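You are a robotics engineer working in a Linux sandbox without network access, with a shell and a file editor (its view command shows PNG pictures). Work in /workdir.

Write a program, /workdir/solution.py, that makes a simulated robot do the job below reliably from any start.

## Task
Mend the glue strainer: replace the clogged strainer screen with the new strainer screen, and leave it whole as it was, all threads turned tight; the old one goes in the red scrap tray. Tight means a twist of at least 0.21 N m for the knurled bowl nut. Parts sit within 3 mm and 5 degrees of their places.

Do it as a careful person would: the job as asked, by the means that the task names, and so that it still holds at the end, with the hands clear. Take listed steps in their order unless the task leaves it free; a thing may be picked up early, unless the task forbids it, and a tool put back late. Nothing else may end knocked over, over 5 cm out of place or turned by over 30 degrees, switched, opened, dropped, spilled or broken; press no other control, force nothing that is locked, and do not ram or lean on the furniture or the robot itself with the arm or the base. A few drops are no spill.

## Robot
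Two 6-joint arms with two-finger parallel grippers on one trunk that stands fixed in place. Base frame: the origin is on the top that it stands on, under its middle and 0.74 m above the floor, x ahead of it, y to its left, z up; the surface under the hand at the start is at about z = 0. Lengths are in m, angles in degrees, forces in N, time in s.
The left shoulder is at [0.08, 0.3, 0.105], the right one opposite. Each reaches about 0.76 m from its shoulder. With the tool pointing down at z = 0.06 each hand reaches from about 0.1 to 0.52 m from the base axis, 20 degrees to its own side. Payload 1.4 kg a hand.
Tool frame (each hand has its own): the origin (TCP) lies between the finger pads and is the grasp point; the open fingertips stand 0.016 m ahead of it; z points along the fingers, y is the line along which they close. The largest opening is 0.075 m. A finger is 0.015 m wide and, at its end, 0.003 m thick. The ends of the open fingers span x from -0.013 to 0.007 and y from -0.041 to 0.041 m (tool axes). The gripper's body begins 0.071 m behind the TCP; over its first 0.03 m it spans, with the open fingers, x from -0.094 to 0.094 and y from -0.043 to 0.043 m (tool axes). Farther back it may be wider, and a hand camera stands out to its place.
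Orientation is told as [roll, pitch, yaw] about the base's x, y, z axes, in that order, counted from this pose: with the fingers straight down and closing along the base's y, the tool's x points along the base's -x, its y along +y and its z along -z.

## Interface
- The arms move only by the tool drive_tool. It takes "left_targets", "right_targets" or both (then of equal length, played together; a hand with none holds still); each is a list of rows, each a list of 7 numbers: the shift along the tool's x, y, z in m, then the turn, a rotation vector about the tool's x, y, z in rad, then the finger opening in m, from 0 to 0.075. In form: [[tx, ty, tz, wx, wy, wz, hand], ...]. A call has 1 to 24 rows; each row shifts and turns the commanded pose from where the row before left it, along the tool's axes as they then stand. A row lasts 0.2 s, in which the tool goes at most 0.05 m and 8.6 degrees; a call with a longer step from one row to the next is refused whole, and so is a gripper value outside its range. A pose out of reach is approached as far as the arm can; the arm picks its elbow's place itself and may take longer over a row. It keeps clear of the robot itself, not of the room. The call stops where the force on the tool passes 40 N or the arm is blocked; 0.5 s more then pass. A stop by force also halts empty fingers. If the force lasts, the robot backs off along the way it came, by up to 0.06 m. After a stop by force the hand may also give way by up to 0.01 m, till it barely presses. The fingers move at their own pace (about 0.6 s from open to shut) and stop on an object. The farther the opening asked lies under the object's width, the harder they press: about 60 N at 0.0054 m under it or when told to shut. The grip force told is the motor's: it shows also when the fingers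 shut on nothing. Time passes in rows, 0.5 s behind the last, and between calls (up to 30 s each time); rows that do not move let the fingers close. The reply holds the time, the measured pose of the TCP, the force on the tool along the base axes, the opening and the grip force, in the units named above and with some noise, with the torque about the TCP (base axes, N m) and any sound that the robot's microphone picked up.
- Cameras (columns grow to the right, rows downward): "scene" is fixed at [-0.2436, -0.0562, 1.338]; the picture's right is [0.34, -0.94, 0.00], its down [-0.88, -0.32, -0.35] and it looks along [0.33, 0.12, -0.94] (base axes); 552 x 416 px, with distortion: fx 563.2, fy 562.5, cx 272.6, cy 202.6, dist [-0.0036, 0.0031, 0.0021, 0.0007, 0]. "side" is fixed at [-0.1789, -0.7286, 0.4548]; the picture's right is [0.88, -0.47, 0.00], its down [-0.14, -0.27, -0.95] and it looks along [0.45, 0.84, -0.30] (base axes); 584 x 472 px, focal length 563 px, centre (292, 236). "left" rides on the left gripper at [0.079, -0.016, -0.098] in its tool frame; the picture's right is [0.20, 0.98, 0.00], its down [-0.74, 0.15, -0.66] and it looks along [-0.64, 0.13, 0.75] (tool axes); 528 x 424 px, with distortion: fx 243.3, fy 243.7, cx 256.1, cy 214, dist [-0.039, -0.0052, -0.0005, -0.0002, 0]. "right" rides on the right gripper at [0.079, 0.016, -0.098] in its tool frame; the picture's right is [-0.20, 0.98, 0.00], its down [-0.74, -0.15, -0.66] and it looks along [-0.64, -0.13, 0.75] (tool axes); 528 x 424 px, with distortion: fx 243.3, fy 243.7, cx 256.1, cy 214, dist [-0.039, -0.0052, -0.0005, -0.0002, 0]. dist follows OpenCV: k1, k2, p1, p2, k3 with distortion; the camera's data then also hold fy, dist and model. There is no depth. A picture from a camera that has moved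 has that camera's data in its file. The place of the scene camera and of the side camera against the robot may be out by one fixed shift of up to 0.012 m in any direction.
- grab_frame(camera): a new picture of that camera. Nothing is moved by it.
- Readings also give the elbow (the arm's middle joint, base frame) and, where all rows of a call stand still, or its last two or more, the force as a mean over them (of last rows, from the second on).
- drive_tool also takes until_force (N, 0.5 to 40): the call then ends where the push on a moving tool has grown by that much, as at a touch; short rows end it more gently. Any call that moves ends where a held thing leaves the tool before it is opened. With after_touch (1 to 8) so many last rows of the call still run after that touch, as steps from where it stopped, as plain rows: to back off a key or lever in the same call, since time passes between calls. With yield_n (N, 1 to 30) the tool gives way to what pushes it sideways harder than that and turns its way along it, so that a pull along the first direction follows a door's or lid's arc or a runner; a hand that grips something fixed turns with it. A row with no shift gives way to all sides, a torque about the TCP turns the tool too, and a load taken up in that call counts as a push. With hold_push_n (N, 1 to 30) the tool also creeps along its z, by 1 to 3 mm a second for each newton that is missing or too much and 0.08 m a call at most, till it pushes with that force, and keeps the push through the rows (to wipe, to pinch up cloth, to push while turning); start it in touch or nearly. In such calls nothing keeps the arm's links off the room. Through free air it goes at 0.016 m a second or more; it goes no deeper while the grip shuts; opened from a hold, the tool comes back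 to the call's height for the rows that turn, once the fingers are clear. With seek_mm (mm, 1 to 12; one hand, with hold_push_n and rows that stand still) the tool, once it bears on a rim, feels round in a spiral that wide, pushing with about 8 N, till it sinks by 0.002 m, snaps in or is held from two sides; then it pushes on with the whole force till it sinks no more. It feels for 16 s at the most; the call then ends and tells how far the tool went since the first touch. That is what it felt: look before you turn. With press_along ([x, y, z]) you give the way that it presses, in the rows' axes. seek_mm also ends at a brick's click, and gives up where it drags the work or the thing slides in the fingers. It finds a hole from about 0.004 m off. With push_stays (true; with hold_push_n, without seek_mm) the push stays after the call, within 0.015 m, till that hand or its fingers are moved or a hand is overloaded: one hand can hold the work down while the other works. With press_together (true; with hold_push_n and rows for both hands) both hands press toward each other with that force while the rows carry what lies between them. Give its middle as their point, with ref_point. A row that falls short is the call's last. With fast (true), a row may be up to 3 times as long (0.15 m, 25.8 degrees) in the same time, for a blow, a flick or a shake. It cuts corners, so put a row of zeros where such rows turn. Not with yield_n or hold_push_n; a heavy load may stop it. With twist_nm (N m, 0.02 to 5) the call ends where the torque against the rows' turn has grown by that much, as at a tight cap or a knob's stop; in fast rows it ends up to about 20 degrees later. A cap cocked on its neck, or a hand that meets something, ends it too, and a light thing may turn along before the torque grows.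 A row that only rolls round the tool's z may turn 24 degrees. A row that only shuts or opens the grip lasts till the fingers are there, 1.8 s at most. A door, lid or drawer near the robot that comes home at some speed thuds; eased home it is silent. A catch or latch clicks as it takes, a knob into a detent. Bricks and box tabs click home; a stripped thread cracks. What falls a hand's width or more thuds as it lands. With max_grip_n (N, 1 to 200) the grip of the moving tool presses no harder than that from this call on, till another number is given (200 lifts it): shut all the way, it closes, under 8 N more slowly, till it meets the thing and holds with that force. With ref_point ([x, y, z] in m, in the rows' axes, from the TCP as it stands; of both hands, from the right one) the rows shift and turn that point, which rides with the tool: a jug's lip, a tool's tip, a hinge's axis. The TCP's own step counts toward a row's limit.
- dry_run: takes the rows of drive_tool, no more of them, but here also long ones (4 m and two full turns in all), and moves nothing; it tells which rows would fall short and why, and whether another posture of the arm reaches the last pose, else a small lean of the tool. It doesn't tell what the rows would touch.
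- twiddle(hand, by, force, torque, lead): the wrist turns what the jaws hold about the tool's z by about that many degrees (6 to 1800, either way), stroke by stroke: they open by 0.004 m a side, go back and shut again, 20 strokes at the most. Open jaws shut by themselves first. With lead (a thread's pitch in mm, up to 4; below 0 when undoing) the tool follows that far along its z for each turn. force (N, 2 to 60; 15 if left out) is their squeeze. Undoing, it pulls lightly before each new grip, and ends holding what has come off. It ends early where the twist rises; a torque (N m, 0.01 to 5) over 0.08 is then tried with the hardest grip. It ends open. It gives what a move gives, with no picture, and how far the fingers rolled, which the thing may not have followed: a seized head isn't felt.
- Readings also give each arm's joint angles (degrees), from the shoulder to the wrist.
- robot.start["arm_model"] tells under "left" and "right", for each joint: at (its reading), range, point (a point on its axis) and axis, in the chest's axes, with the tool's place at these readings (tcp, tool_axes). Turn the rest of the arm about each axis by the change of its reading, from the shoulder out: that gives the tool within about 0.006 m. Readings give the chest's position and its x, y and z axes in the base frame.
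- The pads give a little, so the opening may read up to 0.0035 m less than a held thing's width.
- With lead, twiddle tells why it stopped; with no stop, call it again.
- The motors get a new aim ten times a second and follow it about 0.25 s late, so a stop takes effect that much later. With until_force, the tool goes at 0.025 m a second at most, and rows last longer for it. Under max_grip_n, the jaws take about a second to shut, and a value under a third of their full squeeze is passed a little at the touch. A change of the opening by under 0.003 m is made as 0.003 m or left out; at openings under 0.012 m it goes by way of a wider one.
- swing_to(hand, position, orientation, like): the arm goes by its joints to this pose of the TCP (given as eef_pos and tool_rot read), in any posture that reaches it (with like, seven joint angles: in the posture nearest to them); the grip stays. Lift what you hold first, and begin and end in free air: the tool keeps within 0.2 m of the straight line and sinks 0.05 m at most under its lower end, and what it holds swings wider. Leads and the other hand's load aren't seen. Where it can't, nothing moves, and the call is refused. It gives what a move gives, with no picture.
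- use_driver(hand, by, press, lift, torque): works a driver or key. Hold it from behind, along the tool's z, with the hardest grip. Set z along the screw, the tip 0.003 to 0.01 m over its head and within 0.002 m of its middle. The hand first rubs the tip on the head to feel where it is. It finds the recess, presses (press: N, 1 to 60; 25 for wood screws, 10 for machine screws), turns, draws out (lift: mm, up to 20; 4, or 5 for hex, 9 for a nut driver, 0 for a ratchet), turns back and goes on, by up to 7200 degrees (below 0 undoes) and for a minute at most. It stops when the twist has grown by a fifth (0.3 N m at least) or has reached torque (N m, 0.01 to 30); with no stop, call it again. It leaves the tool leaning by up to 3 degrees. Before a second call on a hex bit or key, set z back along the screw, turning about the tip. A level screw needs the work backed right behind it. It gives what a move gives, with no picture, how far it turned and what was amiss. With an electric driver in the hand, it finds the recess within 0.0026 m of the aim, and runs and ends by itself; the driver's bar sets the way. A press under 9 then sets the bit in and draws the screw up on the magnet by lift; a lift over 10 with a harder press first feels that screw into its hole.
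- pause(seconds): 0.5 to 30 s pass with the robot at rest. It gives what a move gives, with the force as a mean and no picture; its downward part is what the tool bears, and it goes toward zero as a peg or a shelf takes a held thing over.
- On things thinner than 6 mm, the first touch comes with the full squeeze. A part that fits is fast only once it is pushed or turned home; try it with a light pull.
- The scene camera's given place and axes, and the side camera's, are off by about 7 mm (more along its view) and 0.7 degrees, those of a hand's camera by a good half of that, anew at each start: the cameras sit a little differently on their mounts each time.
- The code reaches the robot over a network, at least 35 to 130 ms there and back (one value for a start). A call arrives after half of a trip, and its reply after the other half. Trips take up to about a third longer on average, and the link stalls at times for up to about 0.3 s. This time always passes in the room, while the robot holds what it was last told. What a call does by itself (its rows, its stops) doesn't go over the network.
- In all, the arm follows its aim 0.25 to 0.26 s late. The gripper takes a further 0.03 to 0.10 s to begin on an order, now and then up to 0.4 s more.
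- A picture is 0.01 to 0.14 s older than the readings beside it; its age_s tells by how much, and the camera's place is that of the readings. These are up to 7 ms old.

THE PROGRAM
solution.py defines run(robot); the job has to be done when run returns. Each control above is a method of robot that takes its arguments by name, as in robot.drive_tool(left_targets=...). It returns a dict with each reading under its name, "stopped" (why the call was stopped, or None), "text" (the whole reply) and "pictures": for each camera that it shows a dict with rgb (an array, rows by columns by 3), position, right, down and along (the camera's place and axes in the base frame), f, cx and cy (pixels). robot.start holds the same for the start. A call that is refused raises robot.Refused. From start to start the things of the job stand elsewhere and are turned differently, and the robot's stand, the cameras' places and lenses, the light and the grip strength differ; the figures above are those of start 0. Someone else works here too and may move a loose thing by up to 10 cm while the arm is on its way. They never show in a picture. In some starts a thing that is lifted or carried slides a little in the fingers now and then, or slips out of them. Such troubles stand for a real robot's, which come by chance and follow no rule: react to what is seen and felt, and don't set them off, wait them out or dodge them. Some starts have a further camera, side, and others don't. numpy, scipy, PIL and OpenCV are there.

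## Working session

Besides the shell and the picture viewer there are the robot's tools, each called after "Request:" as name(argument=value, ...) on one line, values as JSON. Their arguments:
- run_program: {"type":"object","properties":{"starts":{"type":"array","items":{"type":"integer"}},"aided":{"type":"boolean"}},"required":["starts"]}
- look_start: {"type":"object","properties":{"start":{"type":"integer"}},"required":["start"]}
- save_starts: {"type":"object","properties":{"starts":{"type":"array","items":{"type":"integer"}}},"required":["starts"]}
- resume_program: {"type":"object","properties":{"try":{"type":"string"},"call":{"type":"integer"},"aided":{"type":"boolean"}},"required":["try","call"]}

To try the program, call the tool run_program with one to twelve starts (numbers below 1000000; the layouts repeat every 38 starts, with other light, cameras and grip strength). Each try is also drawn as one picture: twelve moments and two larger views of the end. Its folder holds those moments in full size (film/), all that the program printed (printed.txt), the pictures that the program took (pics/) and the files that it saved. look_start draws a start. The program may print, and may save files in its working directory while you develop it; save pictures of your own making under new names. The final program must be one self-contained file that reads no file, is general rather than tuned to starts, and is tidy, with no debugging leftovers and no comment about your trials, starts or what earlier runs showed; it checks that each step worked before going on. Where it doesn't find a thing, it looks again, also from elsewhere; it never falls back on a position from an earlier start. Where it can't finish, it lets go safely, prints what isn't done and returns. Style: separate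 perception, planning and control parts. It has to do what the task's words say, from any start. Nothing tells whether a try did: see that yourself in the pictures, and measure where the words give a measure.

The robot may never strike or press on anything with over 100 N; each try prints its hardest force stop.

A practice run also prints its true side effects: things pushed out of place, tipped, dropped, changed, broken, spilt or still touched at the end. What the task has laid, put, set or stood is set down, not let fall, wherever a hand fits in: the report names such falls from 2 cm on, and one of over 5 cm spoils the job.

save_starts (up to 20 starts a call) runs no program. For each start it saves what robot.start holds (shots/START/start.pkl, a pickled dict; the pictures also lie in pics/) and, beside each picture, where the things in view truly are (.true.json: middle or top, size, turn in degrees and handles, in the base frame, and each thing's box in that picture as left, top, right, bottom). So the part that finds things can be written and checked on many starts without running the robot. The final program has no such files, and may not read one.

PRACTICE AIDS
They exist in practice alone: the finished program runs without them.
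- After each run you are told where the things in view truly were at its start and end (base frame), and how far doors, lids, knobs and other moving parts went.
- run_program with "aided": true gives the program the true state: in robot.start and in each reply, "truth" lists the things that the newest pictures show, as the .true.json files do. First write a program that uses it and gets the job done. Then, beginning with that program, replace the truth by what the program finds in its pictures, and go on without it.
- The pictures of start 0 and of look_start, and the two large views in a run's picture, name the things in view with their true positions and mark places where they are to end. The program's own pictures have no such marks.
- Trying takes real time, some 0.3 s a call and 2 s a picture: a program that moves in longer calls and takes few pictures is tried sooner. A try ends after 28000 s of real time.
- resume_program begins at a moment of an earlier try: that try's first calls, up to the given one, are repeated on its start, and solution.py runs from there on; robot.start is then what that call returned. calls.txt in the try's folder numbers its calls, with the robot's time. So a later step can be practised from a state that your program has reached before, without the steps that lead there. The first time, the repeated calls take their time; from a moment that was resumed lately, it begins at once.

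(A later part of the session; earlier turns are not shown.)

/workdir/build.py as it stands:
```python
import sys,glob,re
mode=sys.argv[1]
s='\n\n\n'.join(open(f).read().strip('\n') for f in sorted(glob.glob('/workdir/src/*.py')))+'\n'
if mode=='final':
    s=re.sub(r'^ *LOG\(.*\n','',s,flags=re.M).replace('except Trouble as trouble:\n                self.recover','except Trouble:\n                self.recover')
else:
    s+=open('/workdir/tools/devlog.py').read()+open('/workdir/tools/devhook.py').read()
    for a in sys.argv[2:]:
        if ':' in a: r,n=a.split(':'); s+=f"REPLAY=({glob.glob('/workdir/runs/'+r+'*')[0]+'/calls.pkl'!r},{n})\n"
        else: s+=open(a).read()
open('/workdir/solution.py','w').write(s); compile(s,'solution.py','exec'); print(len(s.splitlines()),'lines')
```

```bash
cd /workdir && cat src/50_task.py
```

```text
# ======================================================================================
# Task
# ======================================================================================

ASIDE, SCRAP, STUD_SEAT = "aside", "into the tray", "onto the stud"
MOST_STAGES, MOST_SETBACKS = 100, 10
PRESS = 5 * MM          # how far the command goes beyond a seat; the soft joints make a few newtons of it
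TRIAL_SHIFTS = np.array([(0, 0), (-2, 0), (2, 0), (0, 2), (0, -2), (-4, 0), (4, 0)]) * MM    # along and across the hand
TWIST_STOP, TWIST_PROOF = 0.35, 0.40        # N m; well over what the nut needs, since the joints' friction shows in them


@dataclass
class Grip:
    """A way to take a part."""
    arm: Arm
    tilt: float
    in_hand: np.ndarray
    heading: float
    opening: float
    room: float


class Job:
    def __init__(self, robot):
        self.robot, self.scene = robot, Scene()
        self.arms = [Arm(robot, side) for side in SIDES]    # the one nearer the strainer comes first, once known
        self.cameras = Cameras(robot, self.arms)
        self.at_work = None         # the arm that is not resting
        self.way_back = None        # the pose straight above its hand while that is down among things
        self.calibrated = []
        self.old_screen, *kept = self.scene.stack
        self.wanted, self.nut = [self.scene.new_screen] + kept, kept[-1]
        self.turns_out = 0.0        # how far the nut has been turned off its seat
        self.tight = False          # whether it has been tightened anew
        self.dropped = set()        # parts that have slipped out and not been taken up since
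        self.stack_is_sure = True   # whether nothing has gone wrong since what is on the stud was last checked
        self.setbacks = 0           # since a part last reached its goal; they make it try other grips
        self.random = np.random.default_rng(0)

    # ---- getting about

    def stud(self):
        return place_of(self.scene.frames[STRAINER])

    def other(self, arm):
        return self.arms[1 - self.arms.index(arm)]

    def nearest_arm(self, place):
        return min(self.arms, key=lambda arm: np.linalg.norm(place[:2] - arm.chain.base))

    def space(self, arm, opening, without=(), load=np.empty((0, 4))):
        """Where the arm is free to be while the other one rests."""
        other = self.other(arm)
        solids = arm_capsules(other.model.body, other.at_rest) + [foot_plate(each.chain) for each in self.arms]
        return Space(arm.model, self.scene.solids(without) + self.scene.unsafe() + solids, opening, load)

    def free_space(self, arm):
        if arm.load is None:
            return self.space(arm, arm.opening())
        return self.space(arm, arm.opening(), load=part_spheres(arm.load, arm.in_hand))

    def travel(self, arm, goal):
        """Go round everything to a posture or a tool pose."""
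        space = self.free_space(arm)
        goal = space.chain.solve(goal) if goal.ndim == 2 else goal
        if not np.isfinite(goal).all():
            raise Trouble("a pose is out of reach")
        for margin in (MARGIN, MARGIN / 2, MARGIN / 4):
            route = space.route(arm.joints(), goal, margin)
            if route is not None:
                LOG('travel', arm=arm, route=route, margin=margin)
                return arm.follow(route)
        raise Trouble("there is no free way")

    def come_over(self, arm, tool):
        self.travel(arm, tool)
        self.way_back = tool

    def back_out(self, arm, pace=0.012):
        """Go back up the way the hand came, as far as the arm reaches."""
        if self.way_back is None:
            return
        tools = nudge(arm.tool(), np.outer(np.linspace(1, 0.1, 10), step_between(arm.tool(), self.way_back)))
        space = self.free_space(arm)
        q = space.chain.solve(tools, arm.joints())
        tools = tools[np.isfinite(q).all(1) & (space.slack(q) > -2 * DEG)]
        if len(tools):
            arm.slide(tools[0], pace)
        self.way_back = None

    def rest(self, arm):
        posture = resting_posture(self.free_space(arm))
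        self.travel(arm, posture)
        arm.at_rest = posture

    def employ(self, arm):
        """Make this the arm at work, with the other one resting."""
        other = self.other(arm)
        if self.at_work is arm:
            other.wake(arm.reading)
        if self.at_work is other or place_of(other.tool())[2] < 0.15:
            self.rest(other)
            arm.wake(other.reading)
        self.at_work = arm

    # ---- looking

    def survey(self):
        """Find the things in the first pictures, and again with both arms out of the way."""
        scene, pictures, names = self.scene, self.robot.start["pictures"], self.cameras.fixed_names
        views = [[self.cameras.fixed(name, pictures[name])] for name in names]
        hands = [View(pictures[side]) for side in SIDES]
        self.search(LEAFLET, views + [hands])
        self.search(STRAINER, views)
        for arm in self.arms:
            arm.wake(self.other(arm).reading)
            self.rest(arm)
        self.at_work = self.arms[-1]
        views = [first + [self.cameras.fixed(name)] for first, name in zip(views, names)]
        for thing in (LEAFLET, STRAINER, TRAY, scene.new_screen):
            self.search(thing, views)
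        if STRAINER not in scene.frames:
            self.find(STRAINER, pose())
        scene.pin_strainer(views[0][-1])
        for arm in self.arms:
            arm.model.anchor = scene.frames[STRAINER]
        self.arms = [self.nearest_arm(self.stud()), self.other(self.nearest_arm(self.stud()))]
        self.calibrate(self.arms[0])
        if TRAY not in scene.frames:
            self.find(TRAY, pose())
        if scene.new_screen not in scene.frames:
            scene.doubt(scene.new_screen)

    def search(self, thing, groups):
        """Look for a thing in one group of pictures after the other."""
        return any(self.scene.search(views, thing) for views in groups)

    def calibrate(self, arm):
        """Learn how the arm truly stands, from its camera's view of its fingers and of the strainer."""
        self.employ(arm)
        if arm in self.calibrated:
            return
        points = self.stud() + np.outer([0.0, 0.15], UP)
        tried, good = [], 0
        while good < 6:
            if len(tried) == 12:
                raise Trouble(f"the {arm.side} hand's camera does not make out the strainer")
            self.travel(arm, self.viewpoint(arm, points, MARGIN if good else 0.05, tried))
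            for opening in () if tried else (FULL_OPENING, 0.045, 0.025, FULL_OPENING):
                arm.set_jaws(opening)
                learn_fingers(arm.model, self.cameras.bare(arm), arm.opening())
            tried.append(arm.joints())
            good += learn_strainer(arm.model, self.cameras.hand(arm), arm.read, self.scene.stack)
        self.calibrated.append(arm)

    def viewpoint(self, arm, points, margin, tried=(), hiders=(), unlike=np.inf):
        """A posture from which the hand sees the points: a near one, that differs from those tried by `unlike`."""
        for share in (1, 0.7):
            postures = viewpoints(self.free_space(arm), points, share * margin, hiders)
            if len(postures):
                effort = np.linalg.norm(postures - arm.joints(), axis=1)
                novelty = np.linalg.norm(postures[:, None] - tried, axis=2).min(1) if tried else 0
                LOG('viewpoints', n=len(postures))
                return postures[(np.minimum(novelty, unlike) - 0.2 * effort).argmax()]
        raise Trouble("there is no place to look from")

    def loose_things(self):
        return [thing for thing in self.scene.frames if thing is not STRAINER and self.scene.knows(thing)]

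    def watch(self):
        """See from the scene camera whether someone has moved something. Returns the things that show."""
        view, frames, seen = self.cameras.fixed("scene"), self.scene.frames, []
        for thing in self.loose_things():
            was = frames[thing]
            seen += [thing] * self.scene.track(view, thing)
            if apart(frames[thing], was) < 12 * MM:
                frames[thing] = was
        return seen

    def look(self, arm, at_stud=False):
        """Take a picture with the hand; learn from it how the load sits and where the stud is."""
        view = self.cameras.hand(arm)
        if arm.load is not None:
            self.check_load(arm, view)
        if at_stud:
            learn_strainer(arm.model, view, arm.read, self.scene.stack)
        LOG('look', arm=arm, view=view, job=self)
        return view

    def check_load(self, arm, view):
        if not arm.holds(arm.load):
            raise Trouble(f"the {arm.load.name} has slipped out of the fingers")
        camera, view.frame = view.frame, arm.model.true_mount()
        sighting = sight_in_hand(view, arm.load, arm.in_hand, GRIP_POINT)
        LOG('held', before=arm.in_hand, best=sighting)
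        if sighting.matched > 0.5:
            arm.in_hand = sighting.frame
        view.leave_out(arm.load.body[0].moved(arm.in_hand).corners())
        view.frame = camera

    def look_down(self, arm):
        """Bring up to date where the things round the hand are. Returns those seen, and those missed."""
        view, scene = self.look(arm), self.scene
        near = [thing for thing in self.loose_things()
                if thing is not LEAFLET and apart(scene.frames[thing], arm.tool()) < 0.2]
        seen = [thing for thing in near if scene.track(view, thing)]
        return seen, [thing for thing in near if thing not in seen and not scene.hides(view, thing)]

    def look_at(self, frame, tried=()):
        """Take a picture of what is round a spot on the top, with a hand in a posture unlike those tried."""
        arm, spot = self.at_work, place_of(frame) + 0.02 * UP
        if arm.load is None and np.linalg.norm(spot[:2] - arm.chain.base) > 0.45:
            arm = self.nearest_arm(spot)
        if self.calibrated:
            self.calibrate(arm)
        self.employ(arm)
        points = spot + np.vstack([np.outer([0, 0.065], UP), ring(0.04, -0.02)])
        margin, hiders = MARGIN if self.calibrated else 0.05, self.scene.solids(self.scene.fallen)
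        self.travel(arm, self.viewpoint(arm, points, margin, tried, hiders, 70 * DEG))
        return self.look(arm)

    def pose_on_stud(self, part):
        """How a part sits on the stud as seen from two sides, or None if it is not there."""
        arm, tried, views = self.arms[0], [], []
        self.calibrate(arm)
        for _ in range(2):
            self.travel(arm, self.viewpoint(arm, self.stud() + np.outer([0.0, 0.15], UP), MARGIN, tried))
            tried.append(arm.joints())
            views.append(self.look(arm, at_stud=True))
        return self.scene.pose_on_stud(views, part)

    def find(self, thing, start):
        """Look for a thing with the hands: where the fixed cameras see something like it, then all round `start`."""
        scene = self.scene
        scene.remove(thing)
        self.rest(self.at_work)
        hints = [sighting for name in self.cameras.fixed_names
                 for sighting in scene.sightings_anywhere(self.cameras.fixed(name), thing) if sighting.merit() > 0.9]
        hints.sort(key=Sighting.merit, reverse=True)
        spots = grid((0.0, 0.45), (-0.5, 0.51), 0.05)
        spots = spots[np.min([solid.distance(place_of(spots)) for solid in scene.solids()], 0) > 0.02]
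        spots = [hint.frame for hint in hints] + sorted(spots, key=partial(apart, start))
        while spots:
            spot = spots.pop(0)
            with suppress(Trouble):
                if scene.search([self.look_at(spot)], thing) and self.confirm(thing):
                    return
                spots = [other for other in spots if apart(other, spot) > 0.08]
            scene.remove(thing)
        self.setbacks += MOST_SETBACKS // 3
        raise Trouble(f"the {thing.name} is nowhere to be seen")

    def confirm(self, thing):
        """Whether a thing shows when the hand looks straight at it; a fallen part has to from three sides."""
        scene, tried, misses = self.scene, [], 0
        if thing in scene.fallen:
            scene.doubt(thing)
        while misses < 2 and len(tried) < 7:
            view = self.look_at(scene.frames[thing], tried)
            tried.append(self.at_work.joints())
            if not scene.track(view, thing):
                misses += 1
            elif thing not in scene.fallen or len(scene.fallen[thing]) == 3:
                return True
        return False

    def recover(self, part):
        """Find out where and how a part rests that is lost or in doubt."""
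        scene, start = self.scene, self.at_work.tool()
        if part not in scene.frames or not self.confirm(part):
            scene.remove(part)
            frame = self.pose_on_stud(part) if len(scene.stack) <= self.level(part) else None
            if frame is None:
                self.find(part, start)
            else:
                part.tilt, scene.unseated[part], self.stack_is_sure = STANDING, frame, True
                scene.stack.append(part)
        LOG('NOTE', what=f'found {part.name} tilt {part.tilt / DEG} at {place_of(self.scene.frame(part)) * 1e3} yaw {yaw_of(self.scene.frame(part)) / DEG:.0f} true {_true(part.name)}')
        del scene.fallen[part]

    # ---- taking hold

    def goal_place(self, part, goal):
        if goal is SCRAP:
            return place_of(self.scene.frames[TRAY]) + TRAY_FLOOR * UP
        return self.stud() + part.seat * UP

    def work_space(self, arm, part, on_stud, opening=None):
        """Where the hand is free to be while it takes a part or puts it down."""
        return self.space(arm, opening or opening_for(part), [part] + self.scene.stack * on_stud)

    def heading_at(self, arm, part, in_hand, goal):
        """The best heading for putting a part at its goal, and the room that it leaves."""
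        place, on_stud = self.goal_place(part, goal)[None], goal is STUD_SEAT
        if on_stud and (part.tilt != STANDING or not sees_stud(pitch_of(in_hand), 4 * DEG)):
            return 0.0, -1.0
        headings, room = best_headings(self.work_space(arm, part, on_stud), place, in_hand, hover_height(on_stud),
                                       arm.chain.bearing(place)[:, None] + HEADINGS)
        return headings[0], room[0]

    def grips(self, part, play):
        """For each arm and lean, the grip on a part that leaves most room."""
        askew, on_stud, opening = self.scene.askew(part), part in self.scene.stack, opening_for(part, play)
        frame = inverse(askew) @ self.scene.frame(part)
        for arm in self.arms:
            space, place = self.work_space(arm, part, on_stud, opening), place_of(frame)
            for tilt, headings in ways_to_grip(part, frame, arm.chain.bearing(place)):
                for pitch in filter(sees_stud, PITCHES) if on_stud else PITCHES:
                    in_hand = grip_of(part.tilted(tilt), pitch)
< truncated lines 310-453 >
...self.come_over(arm, tool_for(place + (hover_height(False) - place[2]) * UP, heading, arm.in_hand))
        seen, _ = self.look_down(arm)
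        if in_tray:
            if TRAY not in seen:
                self.way_back = None
                self.find(TRAY, arm.tool())
            if TRAY not in seen or np.linalg.norm(self.goal_place(part, SCRAP) - place) > 0.02:
                raise Trouble("the tray is not where it was")
            place = self.goal_place(part, SCRAP)
        space = self.space(arm, opening_for(part), load=part_spheres(part, arm.in_hand))
        if space.room(tool_for(place, heading, arm.in_hand)[None]) < (0 if in_tray else ENOUGH):
            raise Trouble("the place is not free")
        self.lower(arm, place, heading)
        scene.frames[part] = level_pose(*arm.load_frame()[:2, 3], heading, place[2])
        self.let_go(arm)
        self.way_back = raised(arm.tool(), clear_height(part, arm.in_hand))
        tipped, part.tilt = part.tilt != STANDING, resting_tilt(part.tilt)
        self.back_out(arm)
        if part in self.look_down(arm)[1] or tipped:
            scene.doubt(part)

    def put_aside(self, arm, goal=ASIDE):
        """Let the load wait on the top, on its way to a goal; nearer to standing if it is not and the grip allows."""
        part, target = arm.load, self.goal_place(arm.load, goal)
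        tilts = [righter_tilt(part, arm.in_hand, spare) for spare in np.arange(0, 20, 4) * DEG] + [part.tilt]
        for tilt in dict.fromkeys(tilt for tilt in tilts if tilt is not None):
            held, in_hand = part.tilted(tilt), retilted(part, arm.in_hand, tilt)
            space = self.space(arm, opening_for(part), load=part_spheres(held, in_hand))
            found = parking_place(space, self.scene.bare_places(), held, in_hand, target,
                                  self.nearest_arm(target).chain.base)
            if found is not None:
                LOG('NOTE', what=f'aside {part.name} tilt {part.tilt / DEG:.0f} -> {tilt / DEG:.0f} pitch {pitch_of(in_hand) / DEG:.0f} at {found[0] * 1e3}') if part.tilt or tilt else None
                part.tilt, arm.in_hand = tilt, in_hand
                return self.set_down(arm, *found)
        raise Trouble(f"there is no place for the {part.name}")

    def over_stud(self, arm, heading, height, aside=(0, 0)):
        """The tool pose that holds the load on the stud's axis with its underside at a height."""
        return tool_for(self.stud() + [*aside, height], heading, arm.in_hand)

    def load_height(self, arm):
        return place_of(arm.load_frame())[2]

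    def take_aim(self, arm):
        """Look at the load and the stud."""
        self.look(arm, at_stud=True)
        if not is_firm(arm.load, arm.in_hand):
            raise Trouble(f"the {arm.load.name} has slid in the fingers")

    def thread_on(self, arm, heading, rest):
        """Bring the load over the stud and down to the height `rest`, or at least past its entry."""
        part = arm.load
        self.come_over(arm, self.over_stud(arm, heading, hover_height(True)))
        self.take_aim(arm)
        arm.settle(self.over_stud(arm, heading, hover_height(True)), 1.5 * MM)
        for along, across in TRIAL_SHIFTS:
            aside = (turn(heading * UP) @ [along, across, 0])[:2]
            if part.entry < STUD_TOP:
                arm.slide(self.over_stud(arm, heading, part.entry + 12 * MM), 0.008)
                self.take_aim(arm)
            for height in (8, 5.5, 3):
                arm.close_in(self.over_stud(arm, heading, part.entry + height * MM, aside))
                if height == 8:
                    self.take_aim(arm)
            if self.load_height(arm) > part.entry + 8 * MM:
                raise Trouble(f"the {part.name} meets something too early")
            LOG('entry', arm=arm, job=self)
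            arm.close_in(self.over_stud(arm, heading, max(part.entry - 9 * MM, rest - PRESS), aside), 0.003)
            LOG('entered', arm=arm, job=self)
            if self.load_height(arm) < max(part.entry - 5 * MM, rest + 2 * MM):
                return
            LOG('NOTE', what='did not enter')
            arm.slide(self.over_stud(arm, heading, part.entry + 12 * MM))
        raise Trouble(f"the {part.name} does not go onto the stud")

    def put_on_stud(self, arm, heading):
        part = arm.load
        if part is self.nut:
            self.start_thread(arm, heading)
        else:
            self.thread_on(arm, heading, part.seat)
            arm.slide(self.over_stud(arm, heading, part.seat - PRESS), 0.005)
            self.look(arm)
            LOG('seated', arm=arm, job=self)
            if self.load_height(arm) > part.seat + 3 * MM:
                raise Trouble(f"the {part.name} does not go down to its seat")
        self.let_go(arm)
        self.scene.stack.append(part)

    # ---- the nut

    def nut_height(self):
        return self.nut.seat + THREAD_PITCH * np.clip(self.turns_out, 0, THREAD_TURNS)

    def stroke(self, arm, in_hand, start, end, press=0.0, **options):
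        """Turn the hand round the stud from one heading to another, along the thread if it holds the nut."""
        u = np.linspace(0, 1, int(abs(end - start) / (7.8 * DEG)) + 2)[1:]
        before = self.nut_height()
        self.turns_out += (end - start) / (2 * np.pi) * (arm.load is not None)
        heights = before + (self.nut_height() - before) * u - press
        return arm.sweep(tool_for(self.stud() + np.outer(heights, UP), start + (end - start) * u, in_hand), **options)

    def hand_heading(self, arm, near):
        return near + wrap(yaw_of(arm.tool()) + np.pi - near)

    def regrip(self, arm, in_hand, start, end):
        """Open, turn the hand back and shut it on the nut again."""
        arm.set_jaws(opening_for(self.nut))
        arm.load = None
        hindrance = self.stroke(arm, in_hand, start, end)
        if hindrance:
            raise Trouble(f"the hand was held up: {hindrance}")
        place = self.stud() + self.nut_height() * UP
        arm.settle(tool_for(place, end, in_hand), 1.5 * MM, 2)
        self.shut_on(arm, self.nut, pose(place))

    def lifts(self, arm, in_hand, heading):
        """Whether the nut follows a light pull."""
        before, place = self.load_height(arm), self.stud() + self.nut_height() * UP
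        arm.slide(tool_for(place + 9 * MM * UP, heading, in_hand), 0.004)
        LOG('pull', rise=self.load_height(arm) - before, arm=arm)
        if self.load_height(arm) - before > 4 * MM:
            return True
        arm.slide(tool_for(place, heading, in_hand))
        return False

    def strokes(self, arm, in_hand, middle):
        first, last = stroke_headings(self.work_space(arm, self.nut, True), self.stud(), self.nut, in_hand, middle)
        LOG('strokes', first=(first - middle) / DEG, last=(last - middle) / DEG)
        if last - first < 40 * DEG:
            raise Trouble("there is no room to turn the nut")
        return first, last

    def reach_nut(self, grip):
        grip.arm.slide(tool_for(self.stud() + self.nut_height() * UP, grip.heading, grip.in_hand))
        self.look(grip.arm, at_stud=True)
        return self.strokes(grip.arm, grip.in_hand, grip.heading)

    def unscrew(self, grip):
        arm, in_hand, heading = grip.arm, grip.in_hand, grip.heading
        first, last = self.reach_nut(grip)
        if self.turns_out > THREAD_TURNS - 0.5:
            self.regrip(arm, in_hand, heading, heading)
            if self.lifts(arm, in_hand, heading):
                return
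        while self.turns_out < 2 * THREAD_TURNS:
            self.regrip(arm, in_hand, heading, first)
            heading = first
            for end in [grip.heading, last] if self.turns_out > THREAD_TURNS - 0.5 else [last]:
                hindrance = self.stroke(arm, in_hand, heading, end)
                LOG('undo', turns=self.turns_out, arm=arm, stop=hindrance)
                if hindrance:
                    raise Trouble(f"the nut does not turn: {hindrance}")
                heading = end
                if end == grip.heading and self.lifts(arm, in_hand, heading):
                    return
        raise Trouble("the nut does not come off")

    def start_thread(self, arm, heading):
        """Set the nut on the stud and turn it till the thread holds it."""
        self.turns_out = THREAD_TURNS
        first, _ = self.strokes(arm, arm.in_hand, heading)
        self.thread_on(arm, heading, self.nut_height())
        end = max(first + 10 * DEG, heading - 70 * DEG)
        self.stroke(arm, arm.in_hand, heading, end, 4 * MM, twist_nm=TWIST_STOP)
        LOG('screw', turns=self.turns_out, arm=arm)
        if self.lifts(arm, arm.in_hand, self.hand_heading(arm, end)):
            self.back_out(arm)
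            self.put_aside(arm, STUD_SEAT)
            self.scene.doubt(self.nut)
            raise Trouble("the thread does not take the nut")

    def is_tight(self, arm):
        """Whether the nut stands the twist that it has to."""
        return any(arm.twist(-1.5 * DEG) > TWIST_PROOF for _ in range(8))

    def tighten(self):
        grip = self.choose_grip(self.nut, ASIDE)
        arm, in_hand, heading = grip.arm, grip.in_hand, grip.heading
        self.calibrate(arm)
        arm.set_jaws(grip.opening)
        self.come_over(arm, tool_for(self.stud() + (hover_height(True) + 0.012) * UP, heading, in_hand))
        self.look(arm, at_stud=True)
        first, last = self.reach_nut(grip)
        while self.turns_out > -THREAD_TURNS:
            self.regrip(arm, in_hand, heading, last)
            hindrance = self.stroke(arm, in_hand, last, first, 3 * MM, twist_nm=TWIST_STOP)
            LOG('screw', turns=self.turns_out, arm=arm, stop=hindrance)
            if hindrance and self.is_tight(arm):
                LOG('tight', arm=arm)
                self.let_go(arm)
                if self.turns_out > THREAD_TURNS / 3:
                    self.scene.unseated[self.nut] = raised(self.scene.frames[STRAINER], self.nut_height())
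                    raise Trouble("the nut has jammed above its seat")
                self.tight = True
                return
            heading = self.hand_heading(arm, (first + last) / 2)
            self.turns_out += (heading - first) / (2 * np.pi)
        raise Trouble("the nut does not come tight")

    # ---- the order of the work

    def level(self, part):
        """How many parts belong below it on the stud."""
        return 0 if part is self.old_screen else self.wanted.index(part)

    def next_part(self):
        """The part that has to be dealt with next, or None if all are where they belong."""
        scene, old = self.scene, self.old_screen
        if self.at_work.load is not None:
            return self.at_work.load
        if scene.fallen:
            return next(iter(scene.fallen))
        if scene.unseated or scene.stack != self.wanted[:len(scene.stack)]:
            return scene.stack[-1]
        if (not scene.in_tray(old) or old in self.dropped) and self.goal_of(old) is SCRAP:
            return old
        return next((part for part in self.wanted if part not in scene.stack), None)

    def goal_of(self, part):
        if part is self.old_screen:
            return ASIDE if any(map(self.scene.in_tray, self.wanted)) else SCRAP
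        below = [other for other in self.scene.stack if other is not part]
        return STUD_SEAT if below == self.wanted[:self.level(part)] else ASIDE

    def put(self, arm, goal):
        """Put the load at its goal, or where it can be taken with a better grip. Returns whether it got there."""
        part = arm.load
        heading, room = (None, -1) if goal is ASIDE else self.heading_at(arm, part, arm.in_hand, goal)
        if room < ENOUGH or (goal is STUD_SEAT and not is_firm(part, arm.in_hand)):
            self.put_aside(arm, goal)
            return goal is ASIDE
        if goal is SCRAP:
            self.set_down(arm, self.goal_place(part, SCRAP), heading, in_tray=True)
        else:
            self.put_on_stud(arm, heading)
        return True

    def advance(self):
        """Do the next stage of the work."""
        part, scene = self.next_part(), self.scene
        LOG('STEP', part=part and (part.name + ' ' + self.goal_of(part)))
        if part is None:
            self.tighten()
            self.leave()
            if self.old_screen not in self.watch():
                scene.doubt(self.old_screen)
        elif part is self.at_work.load:
            if self.put(self.at_work, self.goal_of(part)):
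                self.setbacks = 0
        elif not scene.knows(part):
            self.recover(part)
        elif not self.stack_is_sure:
            self.check_stack()
        else:
            self.take(part, self.goal_of(part))

    def come_clear(self):
        """Bring the hand up from among the things, open unless it carries a part."""
        arm = self.at_work
        if arm.load is not None and arm.load not in self.scene.stack and not arm.holds(arm.load):
            LOG('DROP', part=arm.load, arm=arm)
            self.scene.lose(arm.load)
            self.dropped.add(arm.load)
            arm.load = None
        if arm.load in self.scene.stack or (arm.load is None and arm.jaws == 0):
            arm.set_jaws(max(arm.opening() + 0.015, 0.05))
            arm.load = None
        self.back_out(arm)

    def undone(self):
        """What is left of the job."""
        left = [] if self.scene.in_tray(self.old_screen) else ["the clogged screen is not in the scrap tray"]
        left += [f"the {part.name} is not in its place" for part in self.wanted
                 if part not in self.scene.stack or part in self.scene.unseated]
        return left + ([] if self.tight else ["the nut has not been tightened"])

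    def work(self):
        self.survey()
        for _ in range(MOST_STAGES):
            if not self.undone():
                return
            try:
                self.advance()
            except Trouble as trouble:
                LOG('TROUBLE', what=str(trouble))
                self.setbacks, self.stack_is_sure = self.setbacks + 1, False
                if self.setbacks > MOST_SETBACKS:
                    raise
            with suppress(Trouble):
                self.come_clear()
        raise Trouble("the work does not get on")

    def leave(self):
        """Put down what is held, and take the hands away."""
        arm = self.at_work
        for _ in range(3 if arm else 0):
            with suppress(Trouble):
                self.come_clear()
                if arm.load is not None:
                    self.put_aside(arm)
                return self.rest(arm)

    def run(self):
        try:
            self.work()
            print("Done: the strainer has its new screen and is tight; the old screen is in the tray.")
        except Trouble as trouble:
            print(f"Stopped: {trouble}. Not done:", "; ".join(self.undone()))
        finally:
            self.leave()


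def run(robot):
    Job(robot).run()
```

```bash
cd /workdir && sed -n 305,460p src/50_task.py
```

```text
        for arm in self.arms:
            space, place = self.work_space(arm, part, on_stud, opening), place_of(frame)
            for tilt, headings in ways_to_grip(part, frame, arm.chain.bearing(place)):
                for pitch in filter(sees_stud, PITCHES) if on_stud else PITCHES:
                    in_hand = grip_of(part.tilted(tilt), pitch)
                    heading, room = best_headings(space, place[None], in_hand, hover_height(on_stud),
                                                  headings[None], askew)
                    yield Grip(arm, tilt, in_hand, heading[0], opening, room[0])

    def merit(self, grip, part, goal):
        """How good a grip is, in m of room; much less if it does not get the part on toward its goal."""
        held, room = part.tilted(grip.tilt), min(grip.room, AMPLE)
        awkward = abs(pitch_of(grip.in_hand) - part.pitch)
        onward = AMPLE if goal is ASIDE else self.heading_at(grip.arm, held, grip.in_hand, goal)[1]
        righter = righter_tilt(held, grip.in_hand, 5 * DEG)
        if onward >= ENOUGH:
            worth = min(room, onward) - 0.02 * awkward
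        elif goal is STUD_SEAT and righter is not None:
            worth = room - 0.05 * abs(righter - resting_tilt(righter))
        else:
            worth = room - 0.02 * awkward - 0.04
        return worth - 0.008 * (grip.arm is not self.arms[0]) + self.random.normal() * min(self.setbacks, 3) * 2 * MM

    def choose_grip(self, part, goal):
        """The best grip with room to take the part; where it is tight, with the fingers less open."""
        for play, room in ((10 * MM, 2 * ENOUGH), (6 * MM, ENOUGH), (4 * MM, -ENOUGH)):
            grips = [grip for grip in self.grips(part, play) if grip.room > room]
            if grips:
                grip = max(grips, key=lambda grip: self.merit(grip, part, goal))
                LOG('grip', part=part.name, side=grip.arm.side, room=grip.room, play=play, tilt=grip.tilt / DEG, pitch=pitch_of(grip.in_hand) / DEG, heading=wrap(grip.heading - grip.arm.chain.bearing(place_of(self.scene.frame(part)))) / DEG)
                return grip
        raise Trouble(f"there is no room to take the {part.name}")

    def check_stack(self):
        """Make sure that the uppermost part on the stud is there, and see how it sits."""
        scene = self.scene
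        for part in scene.stack[-1:]:
            frame = self.pose_on_stud(part)
            if frame is None:
                scene.lose(part)
                raise Trouble(f"the {part.name} is not on the stud")
            if part in scene.unseated or (frame[2, 3] > part.seat + 4 * MM and part is not self.nut):
                scene.unseated[part] = frame
        self.stack_is_sure = True

    def take(self, part, goal):
        """Take a part off the stud or up from the top."""
        self.dropped.discard(part)
        self.watch()
        grip = self.choose_grip(part, goal)
        self.calibrate(grip.arm)
        grip.arm.set_jaws(grip.opening)
        if part in self.scene.stack:
            self.take_off(grip, part)
        else:
            self.pick_up(grip, part)

    def shut_on(self, arm, part, frame):
        """Shut the fingers on a part whose frame has this pose; they bring it to their middle."""
        arm.set_jaws(0, part.squeeze)
        if not arm.holds(part):
            raise Trouble(f"the fingers missed the {part.name}")
        in_hand = inverse(arm.tool()) @ frame
        in_hand = in_hand @ level_pose(0.0, 0.0, -np.arctan2(in_hand[1, 0], in_hand[1, 1]))
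        grip_point = carry(inverse(in_hand), GRIP_POINT[None])[0]
        arm.load, arm.in_hand = part, in_hand @ pose([0, grip_point[1], 0])

    def take_off(self, grip, part):
        arm, askew, frame = grip.arm, self.scene.askew(part), self.scene.frame(part)

        def upright(height):
            return tool_for(self.stud() + height * UP, grip.heading, grip.in_hand)

        seat, leans = frame[2, 3], askew[2, 2] < np.cos(2 * DEG)
        self.come_over(arm, upright(hover_height(True) + 0.012 * (part.height < 0.03)))
        self.look(arm, at_stud=True)
        if part is self.nut:
            self.unscrew(grip)
        else:
            if leans:
                arm.slide(askew @ upright(seat + part.height - part.reach + 0.015))
            arm.slide(askew @ upright(seat + 8 * MM))
            self.look(arm, at_stud=True)
            arm.close_in(askew @ upright(seat))
            arm.settle(askew @ upright(seat), 1.2 * MM)
            self.shut_on(arm, part, frame)
            if leans:
                arm.slide(upright(seat + 5 * MM), 0.004)
        self.scene.remove(part)
        self.way_back = upright(hover_height(True))
        self.back_out(arm, 0.008)
        self.look(arm)

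    def pick_up(self, grip, part):
        arm, frames = grip.arm, self.scene.frames
        x, y, z = place_of(frames[part])
        part.tilt, frames[part] = grip.tilt, level_pose(x, y, grip.heading, z)

        def grasp(height=0.0):
            return raised(frames[part], height) @ inverse(grip.in_hand)

        def check_place(within):
            was = frames[part]
            if part in self.look_down(arm)[1]:
                self.scene.lose(part)
                raise Trouble(f"the {part.name} is not where it was")
            if apart(frames[part], was) > within:
                raise Trouble(f"the {part.name} has been moved")

        above = clear_height(part, grip.in_hand)
        self.come_over(arm, grasp(above))
        check_place(20 * MM)
        room = self.work_space(arm, part, False, grip.opening).room(np.array([grasp(above), grasp()]))
        if room < min(grip.room, 2 * ENOUGH) - 4 * MM:
            raise Trouble(f"there is no room to take the {part.name}")
        arm.close_in(grasp(part.top() + 0.014 - tip_height(grip.in_hand)), 0.012)
        check_place(8 * MM)
        arm.close_in(grasp(3 * MM))
        arm.close_in(grasp())
        self.shut_on(arm, part, frames[part])
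        self.way_back = grasp(hover_height(False))
        self.scene.remove(part)
        self.back_out(arm)
        self.look(arm)

    # ---- letting go

    def let_go(self, arm):
        arm.set_jaws(opening_for(arm.load))
        arm.load = None

    def lower(self, arm, place, heading):
        """Bring the load down till the top bears it."""
        def holding(height):
            return tool_for(place + height * UP, heading, arm.in_hand)

        arm.close_in(holding(10 * MM), 0.012)
        arm.close_in(holding(-PRESS), 0.004)
        for deeper in (2, 3, 4):
            if self.load_height(arm) < place[2] - (deeper - 2) * PRESS - 2 * MM:
                arm.slide(holding(-deeper * PRESS), 0.004)
        LOG('down', arm=arm)
        if not -3 * PRESS < self.load_height(arm) - place[2] < 9 * MM:
            self.scene.obstacles.append(drum(0.03, 0, 0.02, *place[:2]))
            raise Trouble(f"the {arm.load.name} finds no level place to rest on")

    def set_down(self, arm, place, heading, in_tray=False):
        part, scene = arm.load, self.scene
        self.come_over(arm, tool_for(place + (hover_height(False) - place[2]) * UP, heading, arm.in_hand))
        seen, _ = self.look_down(arm)
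        if in_tray:
            if TRAY not in seen:
                self.way_back = None
                self.find(TRAY, arm.tool())
            if TRAY not in seen or np.linalg.norm(self.goal_place(part, SCRAP) - place) > 0.02:
                raise Trouble("the tray is not where it was")
```

```bash
cd /workdir && cat tools/x_drop.py tools/brief.py tools/devhook.py; python build.py dev
```

```text
# ---- dev: let parts go on purpose, to see how they come to rest
import zlib as _z
_rng = np.random.default_rng(_z.crc32(repr(_time.time()).encode()))
_D = {'left': None, 'chance': 1.0, 'count': 0, 'most': 99}
_send = Arm.send
def _dropping(self, aims, **options):
    job = _D.get('job')
    if self.load is None or self.load in job.scene.stack or options or job.scene.knows(self.load):
        if self.load is None: _D['left'] = None
        return _send(self, aims, **options)
    if _D['left'] is None:
        _D['left'] = (_rng.uniform(0.03, 0.12) if _rng.random() < 0.6 else _rng.uniform(0.12, 0.3)) if _rng.random() < _D['chance'] and _D['count'] < _D['most'] else 1e9
    aims = np.array(aims); path = np.cumsum(np.linalg.norm(np.diff(np.vstack([place_of(self.aim)[None], place_of(aims)]), axis=0), axis=1))
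    if path[-1] < _D['left']:
        _D['left'] -= path[-1]; return _send(self, aims, **options)
    i = int(np.argmax(path >= _D['left'])); _D['left'] = 1e9; _D['count'] += 1
    rows, ends = zip(*self.rows_to(aims[:i + 3])); rows = [list(r) for r in rows]
    for r in rows[max(len(rows) - 3, 0):]: r[6] = round(min(2 * self.load.radius + 0.008, 0.075), 4)
    for k in range(0, len(rows), 24): self.take_reading(self.robot.drive_tool(**{f"{self.side}_targets": rows[k:k + 24]}))
    self.aim = self.chain.forward(self.read); self.lead = np.zeros(6)
    _send(self, [self.aim] * 3)
    return 'INJECTED: the held thing left the tool'
Arm.send = _dropping
_init = Job.__init__
def _init2(self, robot): _init(self, robot); _D['job'] = self
Job.__init__ = _init2
"""One line per trouble of the given runs."""
import sys,glob,re
for d in sorted(glob.glob('/workdir/runs/'+sys.argv[1]+'_*'),key=lambda d:int(re.findall(r'\d+',d)[-1])):
    L=open(d+'/out.txt').read().splitlines(); step=''; print('==',d.split('/')[-1],[l[:120] for l in L if l.startswith(('Done','Stopped'))],L[-1][:10])
    for l in L:
        if ' STEP ' in l: step=l.split('STEP part')[1].replace(' goal','')
        if re.search('TROUBLE|DROP|NOTE|Error',l): print('   ',l.replace('TROUBLE what ','').replace('array','').replace('; the commanded pose is now the measured one','')[:210],'<'+step)


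import time as _time
np.set_printoptions(precision=1, suppress=True, linewidth=220)
_R = [None]; _HOOK = [None]; _T0 = _time.process_time()
_NAMES = {'nut': 'knurled bowl nut', 'collar': 'red sealing collar', 'bowl': 'clear strainer bowl', 'retainer': 'blue screen retainer',
          'clogged screen': 'clogged strainer screen', 'new screen': 'new strainer screen', 'scrap tray': 'red scrap tray'}
def _true(name):
    t = _R[0].truth.get(_NAMES.get(name))
    return '%s y%.0f t%.0f' % (np.array(t['centre']) * 1e3, t['yaw'], t['tilt']) if t else None
def LOG(tag, **k):
    if _HOOK[0]: _HOOK[0](tag, k)
    r = _R[0]; out = []
    if tag == 'sight':
        b = k['best']
        if b.frame is None: return
        out = [k['thing'], 'tilt %.0f yaw %.0f' % (getattr(b.thing, 'tilt', 0) / DEG, yaw_of(b.frame) / DEG), 'n', k['n'], 'at', place_of(b.frame) * 1e3, 'col %.2f sight %.2f match %.2f merit %.2f' % (b.colour, b.in_sight, b.matched, b.merit())]
    elif tag == 'held':
        b = k['best']; out = [b.thing.name, 'step', step_between(k['before'], b.frame) / np.repeat([MM, DEG], 3), 'col %.2f match %.2f' % (b.colour, b.matched)]
    elif tag == 'strainer':
        f = k['fit']; tip = lambda F: carry(F, np.array([[0, 0, .14]]))[0]
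        out = ['sight %.2f match %.2f' % (f.in_sight, f.matched), 'tip', (tip(f.frame) - tip(k['expected'])) * 1e3]
    elif tag == 'DROP':
        out = [k['part'].name, 'tool', place_of(k['arm'].tool()) * 1e3]
        for wait in (0, 1.0, 3.0):
            if wait: r.pause(seconds=wait)
            r.truth.pop(_NAMES[k['part'].name], None)
            for cam in [c for c in ('scene', 'side') if c in r.start['pictures']]: r.grab_frame(camera=cam)
            out += ['|', _true(k['part'].name)]
    elif tag == 'travel': out = [k['arm'].side, len(k['route']), k['route'][-1] / DEG, k['margin']]
    else:
        for n, v in k.items():
            if n == 'arm':
                out += ['tool', place_of(v.tool()) * 1e3, 'lag', step_between(v.aim, v.chain.forward(v.read))[[0, 1, 2, 5]] / [MM, MM, MM, DEG], 'F', v.value('force'), 'M', np.round(v.value('torque'), 2).tolist(), 'op', v.opening()]
                if v.load is not None:
                    F = v.load_frame(); out += ['| load', carry(F, np.array([[0, 0, v.load.top() / 2]]))[0] * 1e3, 'tilt', F[:2, 2] / DEG, 'true', _true(v.load.name)]
            elif n not in ('view', 'job'): out += [n, np.round(v, 4) if isinstance(v, float) else v]
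    print('%3d %5.1f %3.0f %s' % (r.n, r.t, _time.process_time() - _T0, tag), *out)
_run = run
def run(robot):
    _R[0] = _Rec(robot, globals().get('REPLAY'))
    try: _run(_R[0])
    except Exception:
        import traceback; print(traceback.format_exc()); _b.print('CRASH', traceback.format_exc()[-300:])
    _b.print(*[l[:90] for l in open('out.txt').read().splitlines() if l.startswith(('Done', 'Stopped'))], '| troubles', open('out.txt').read().count('TROUBLE'))
2599 lines
```

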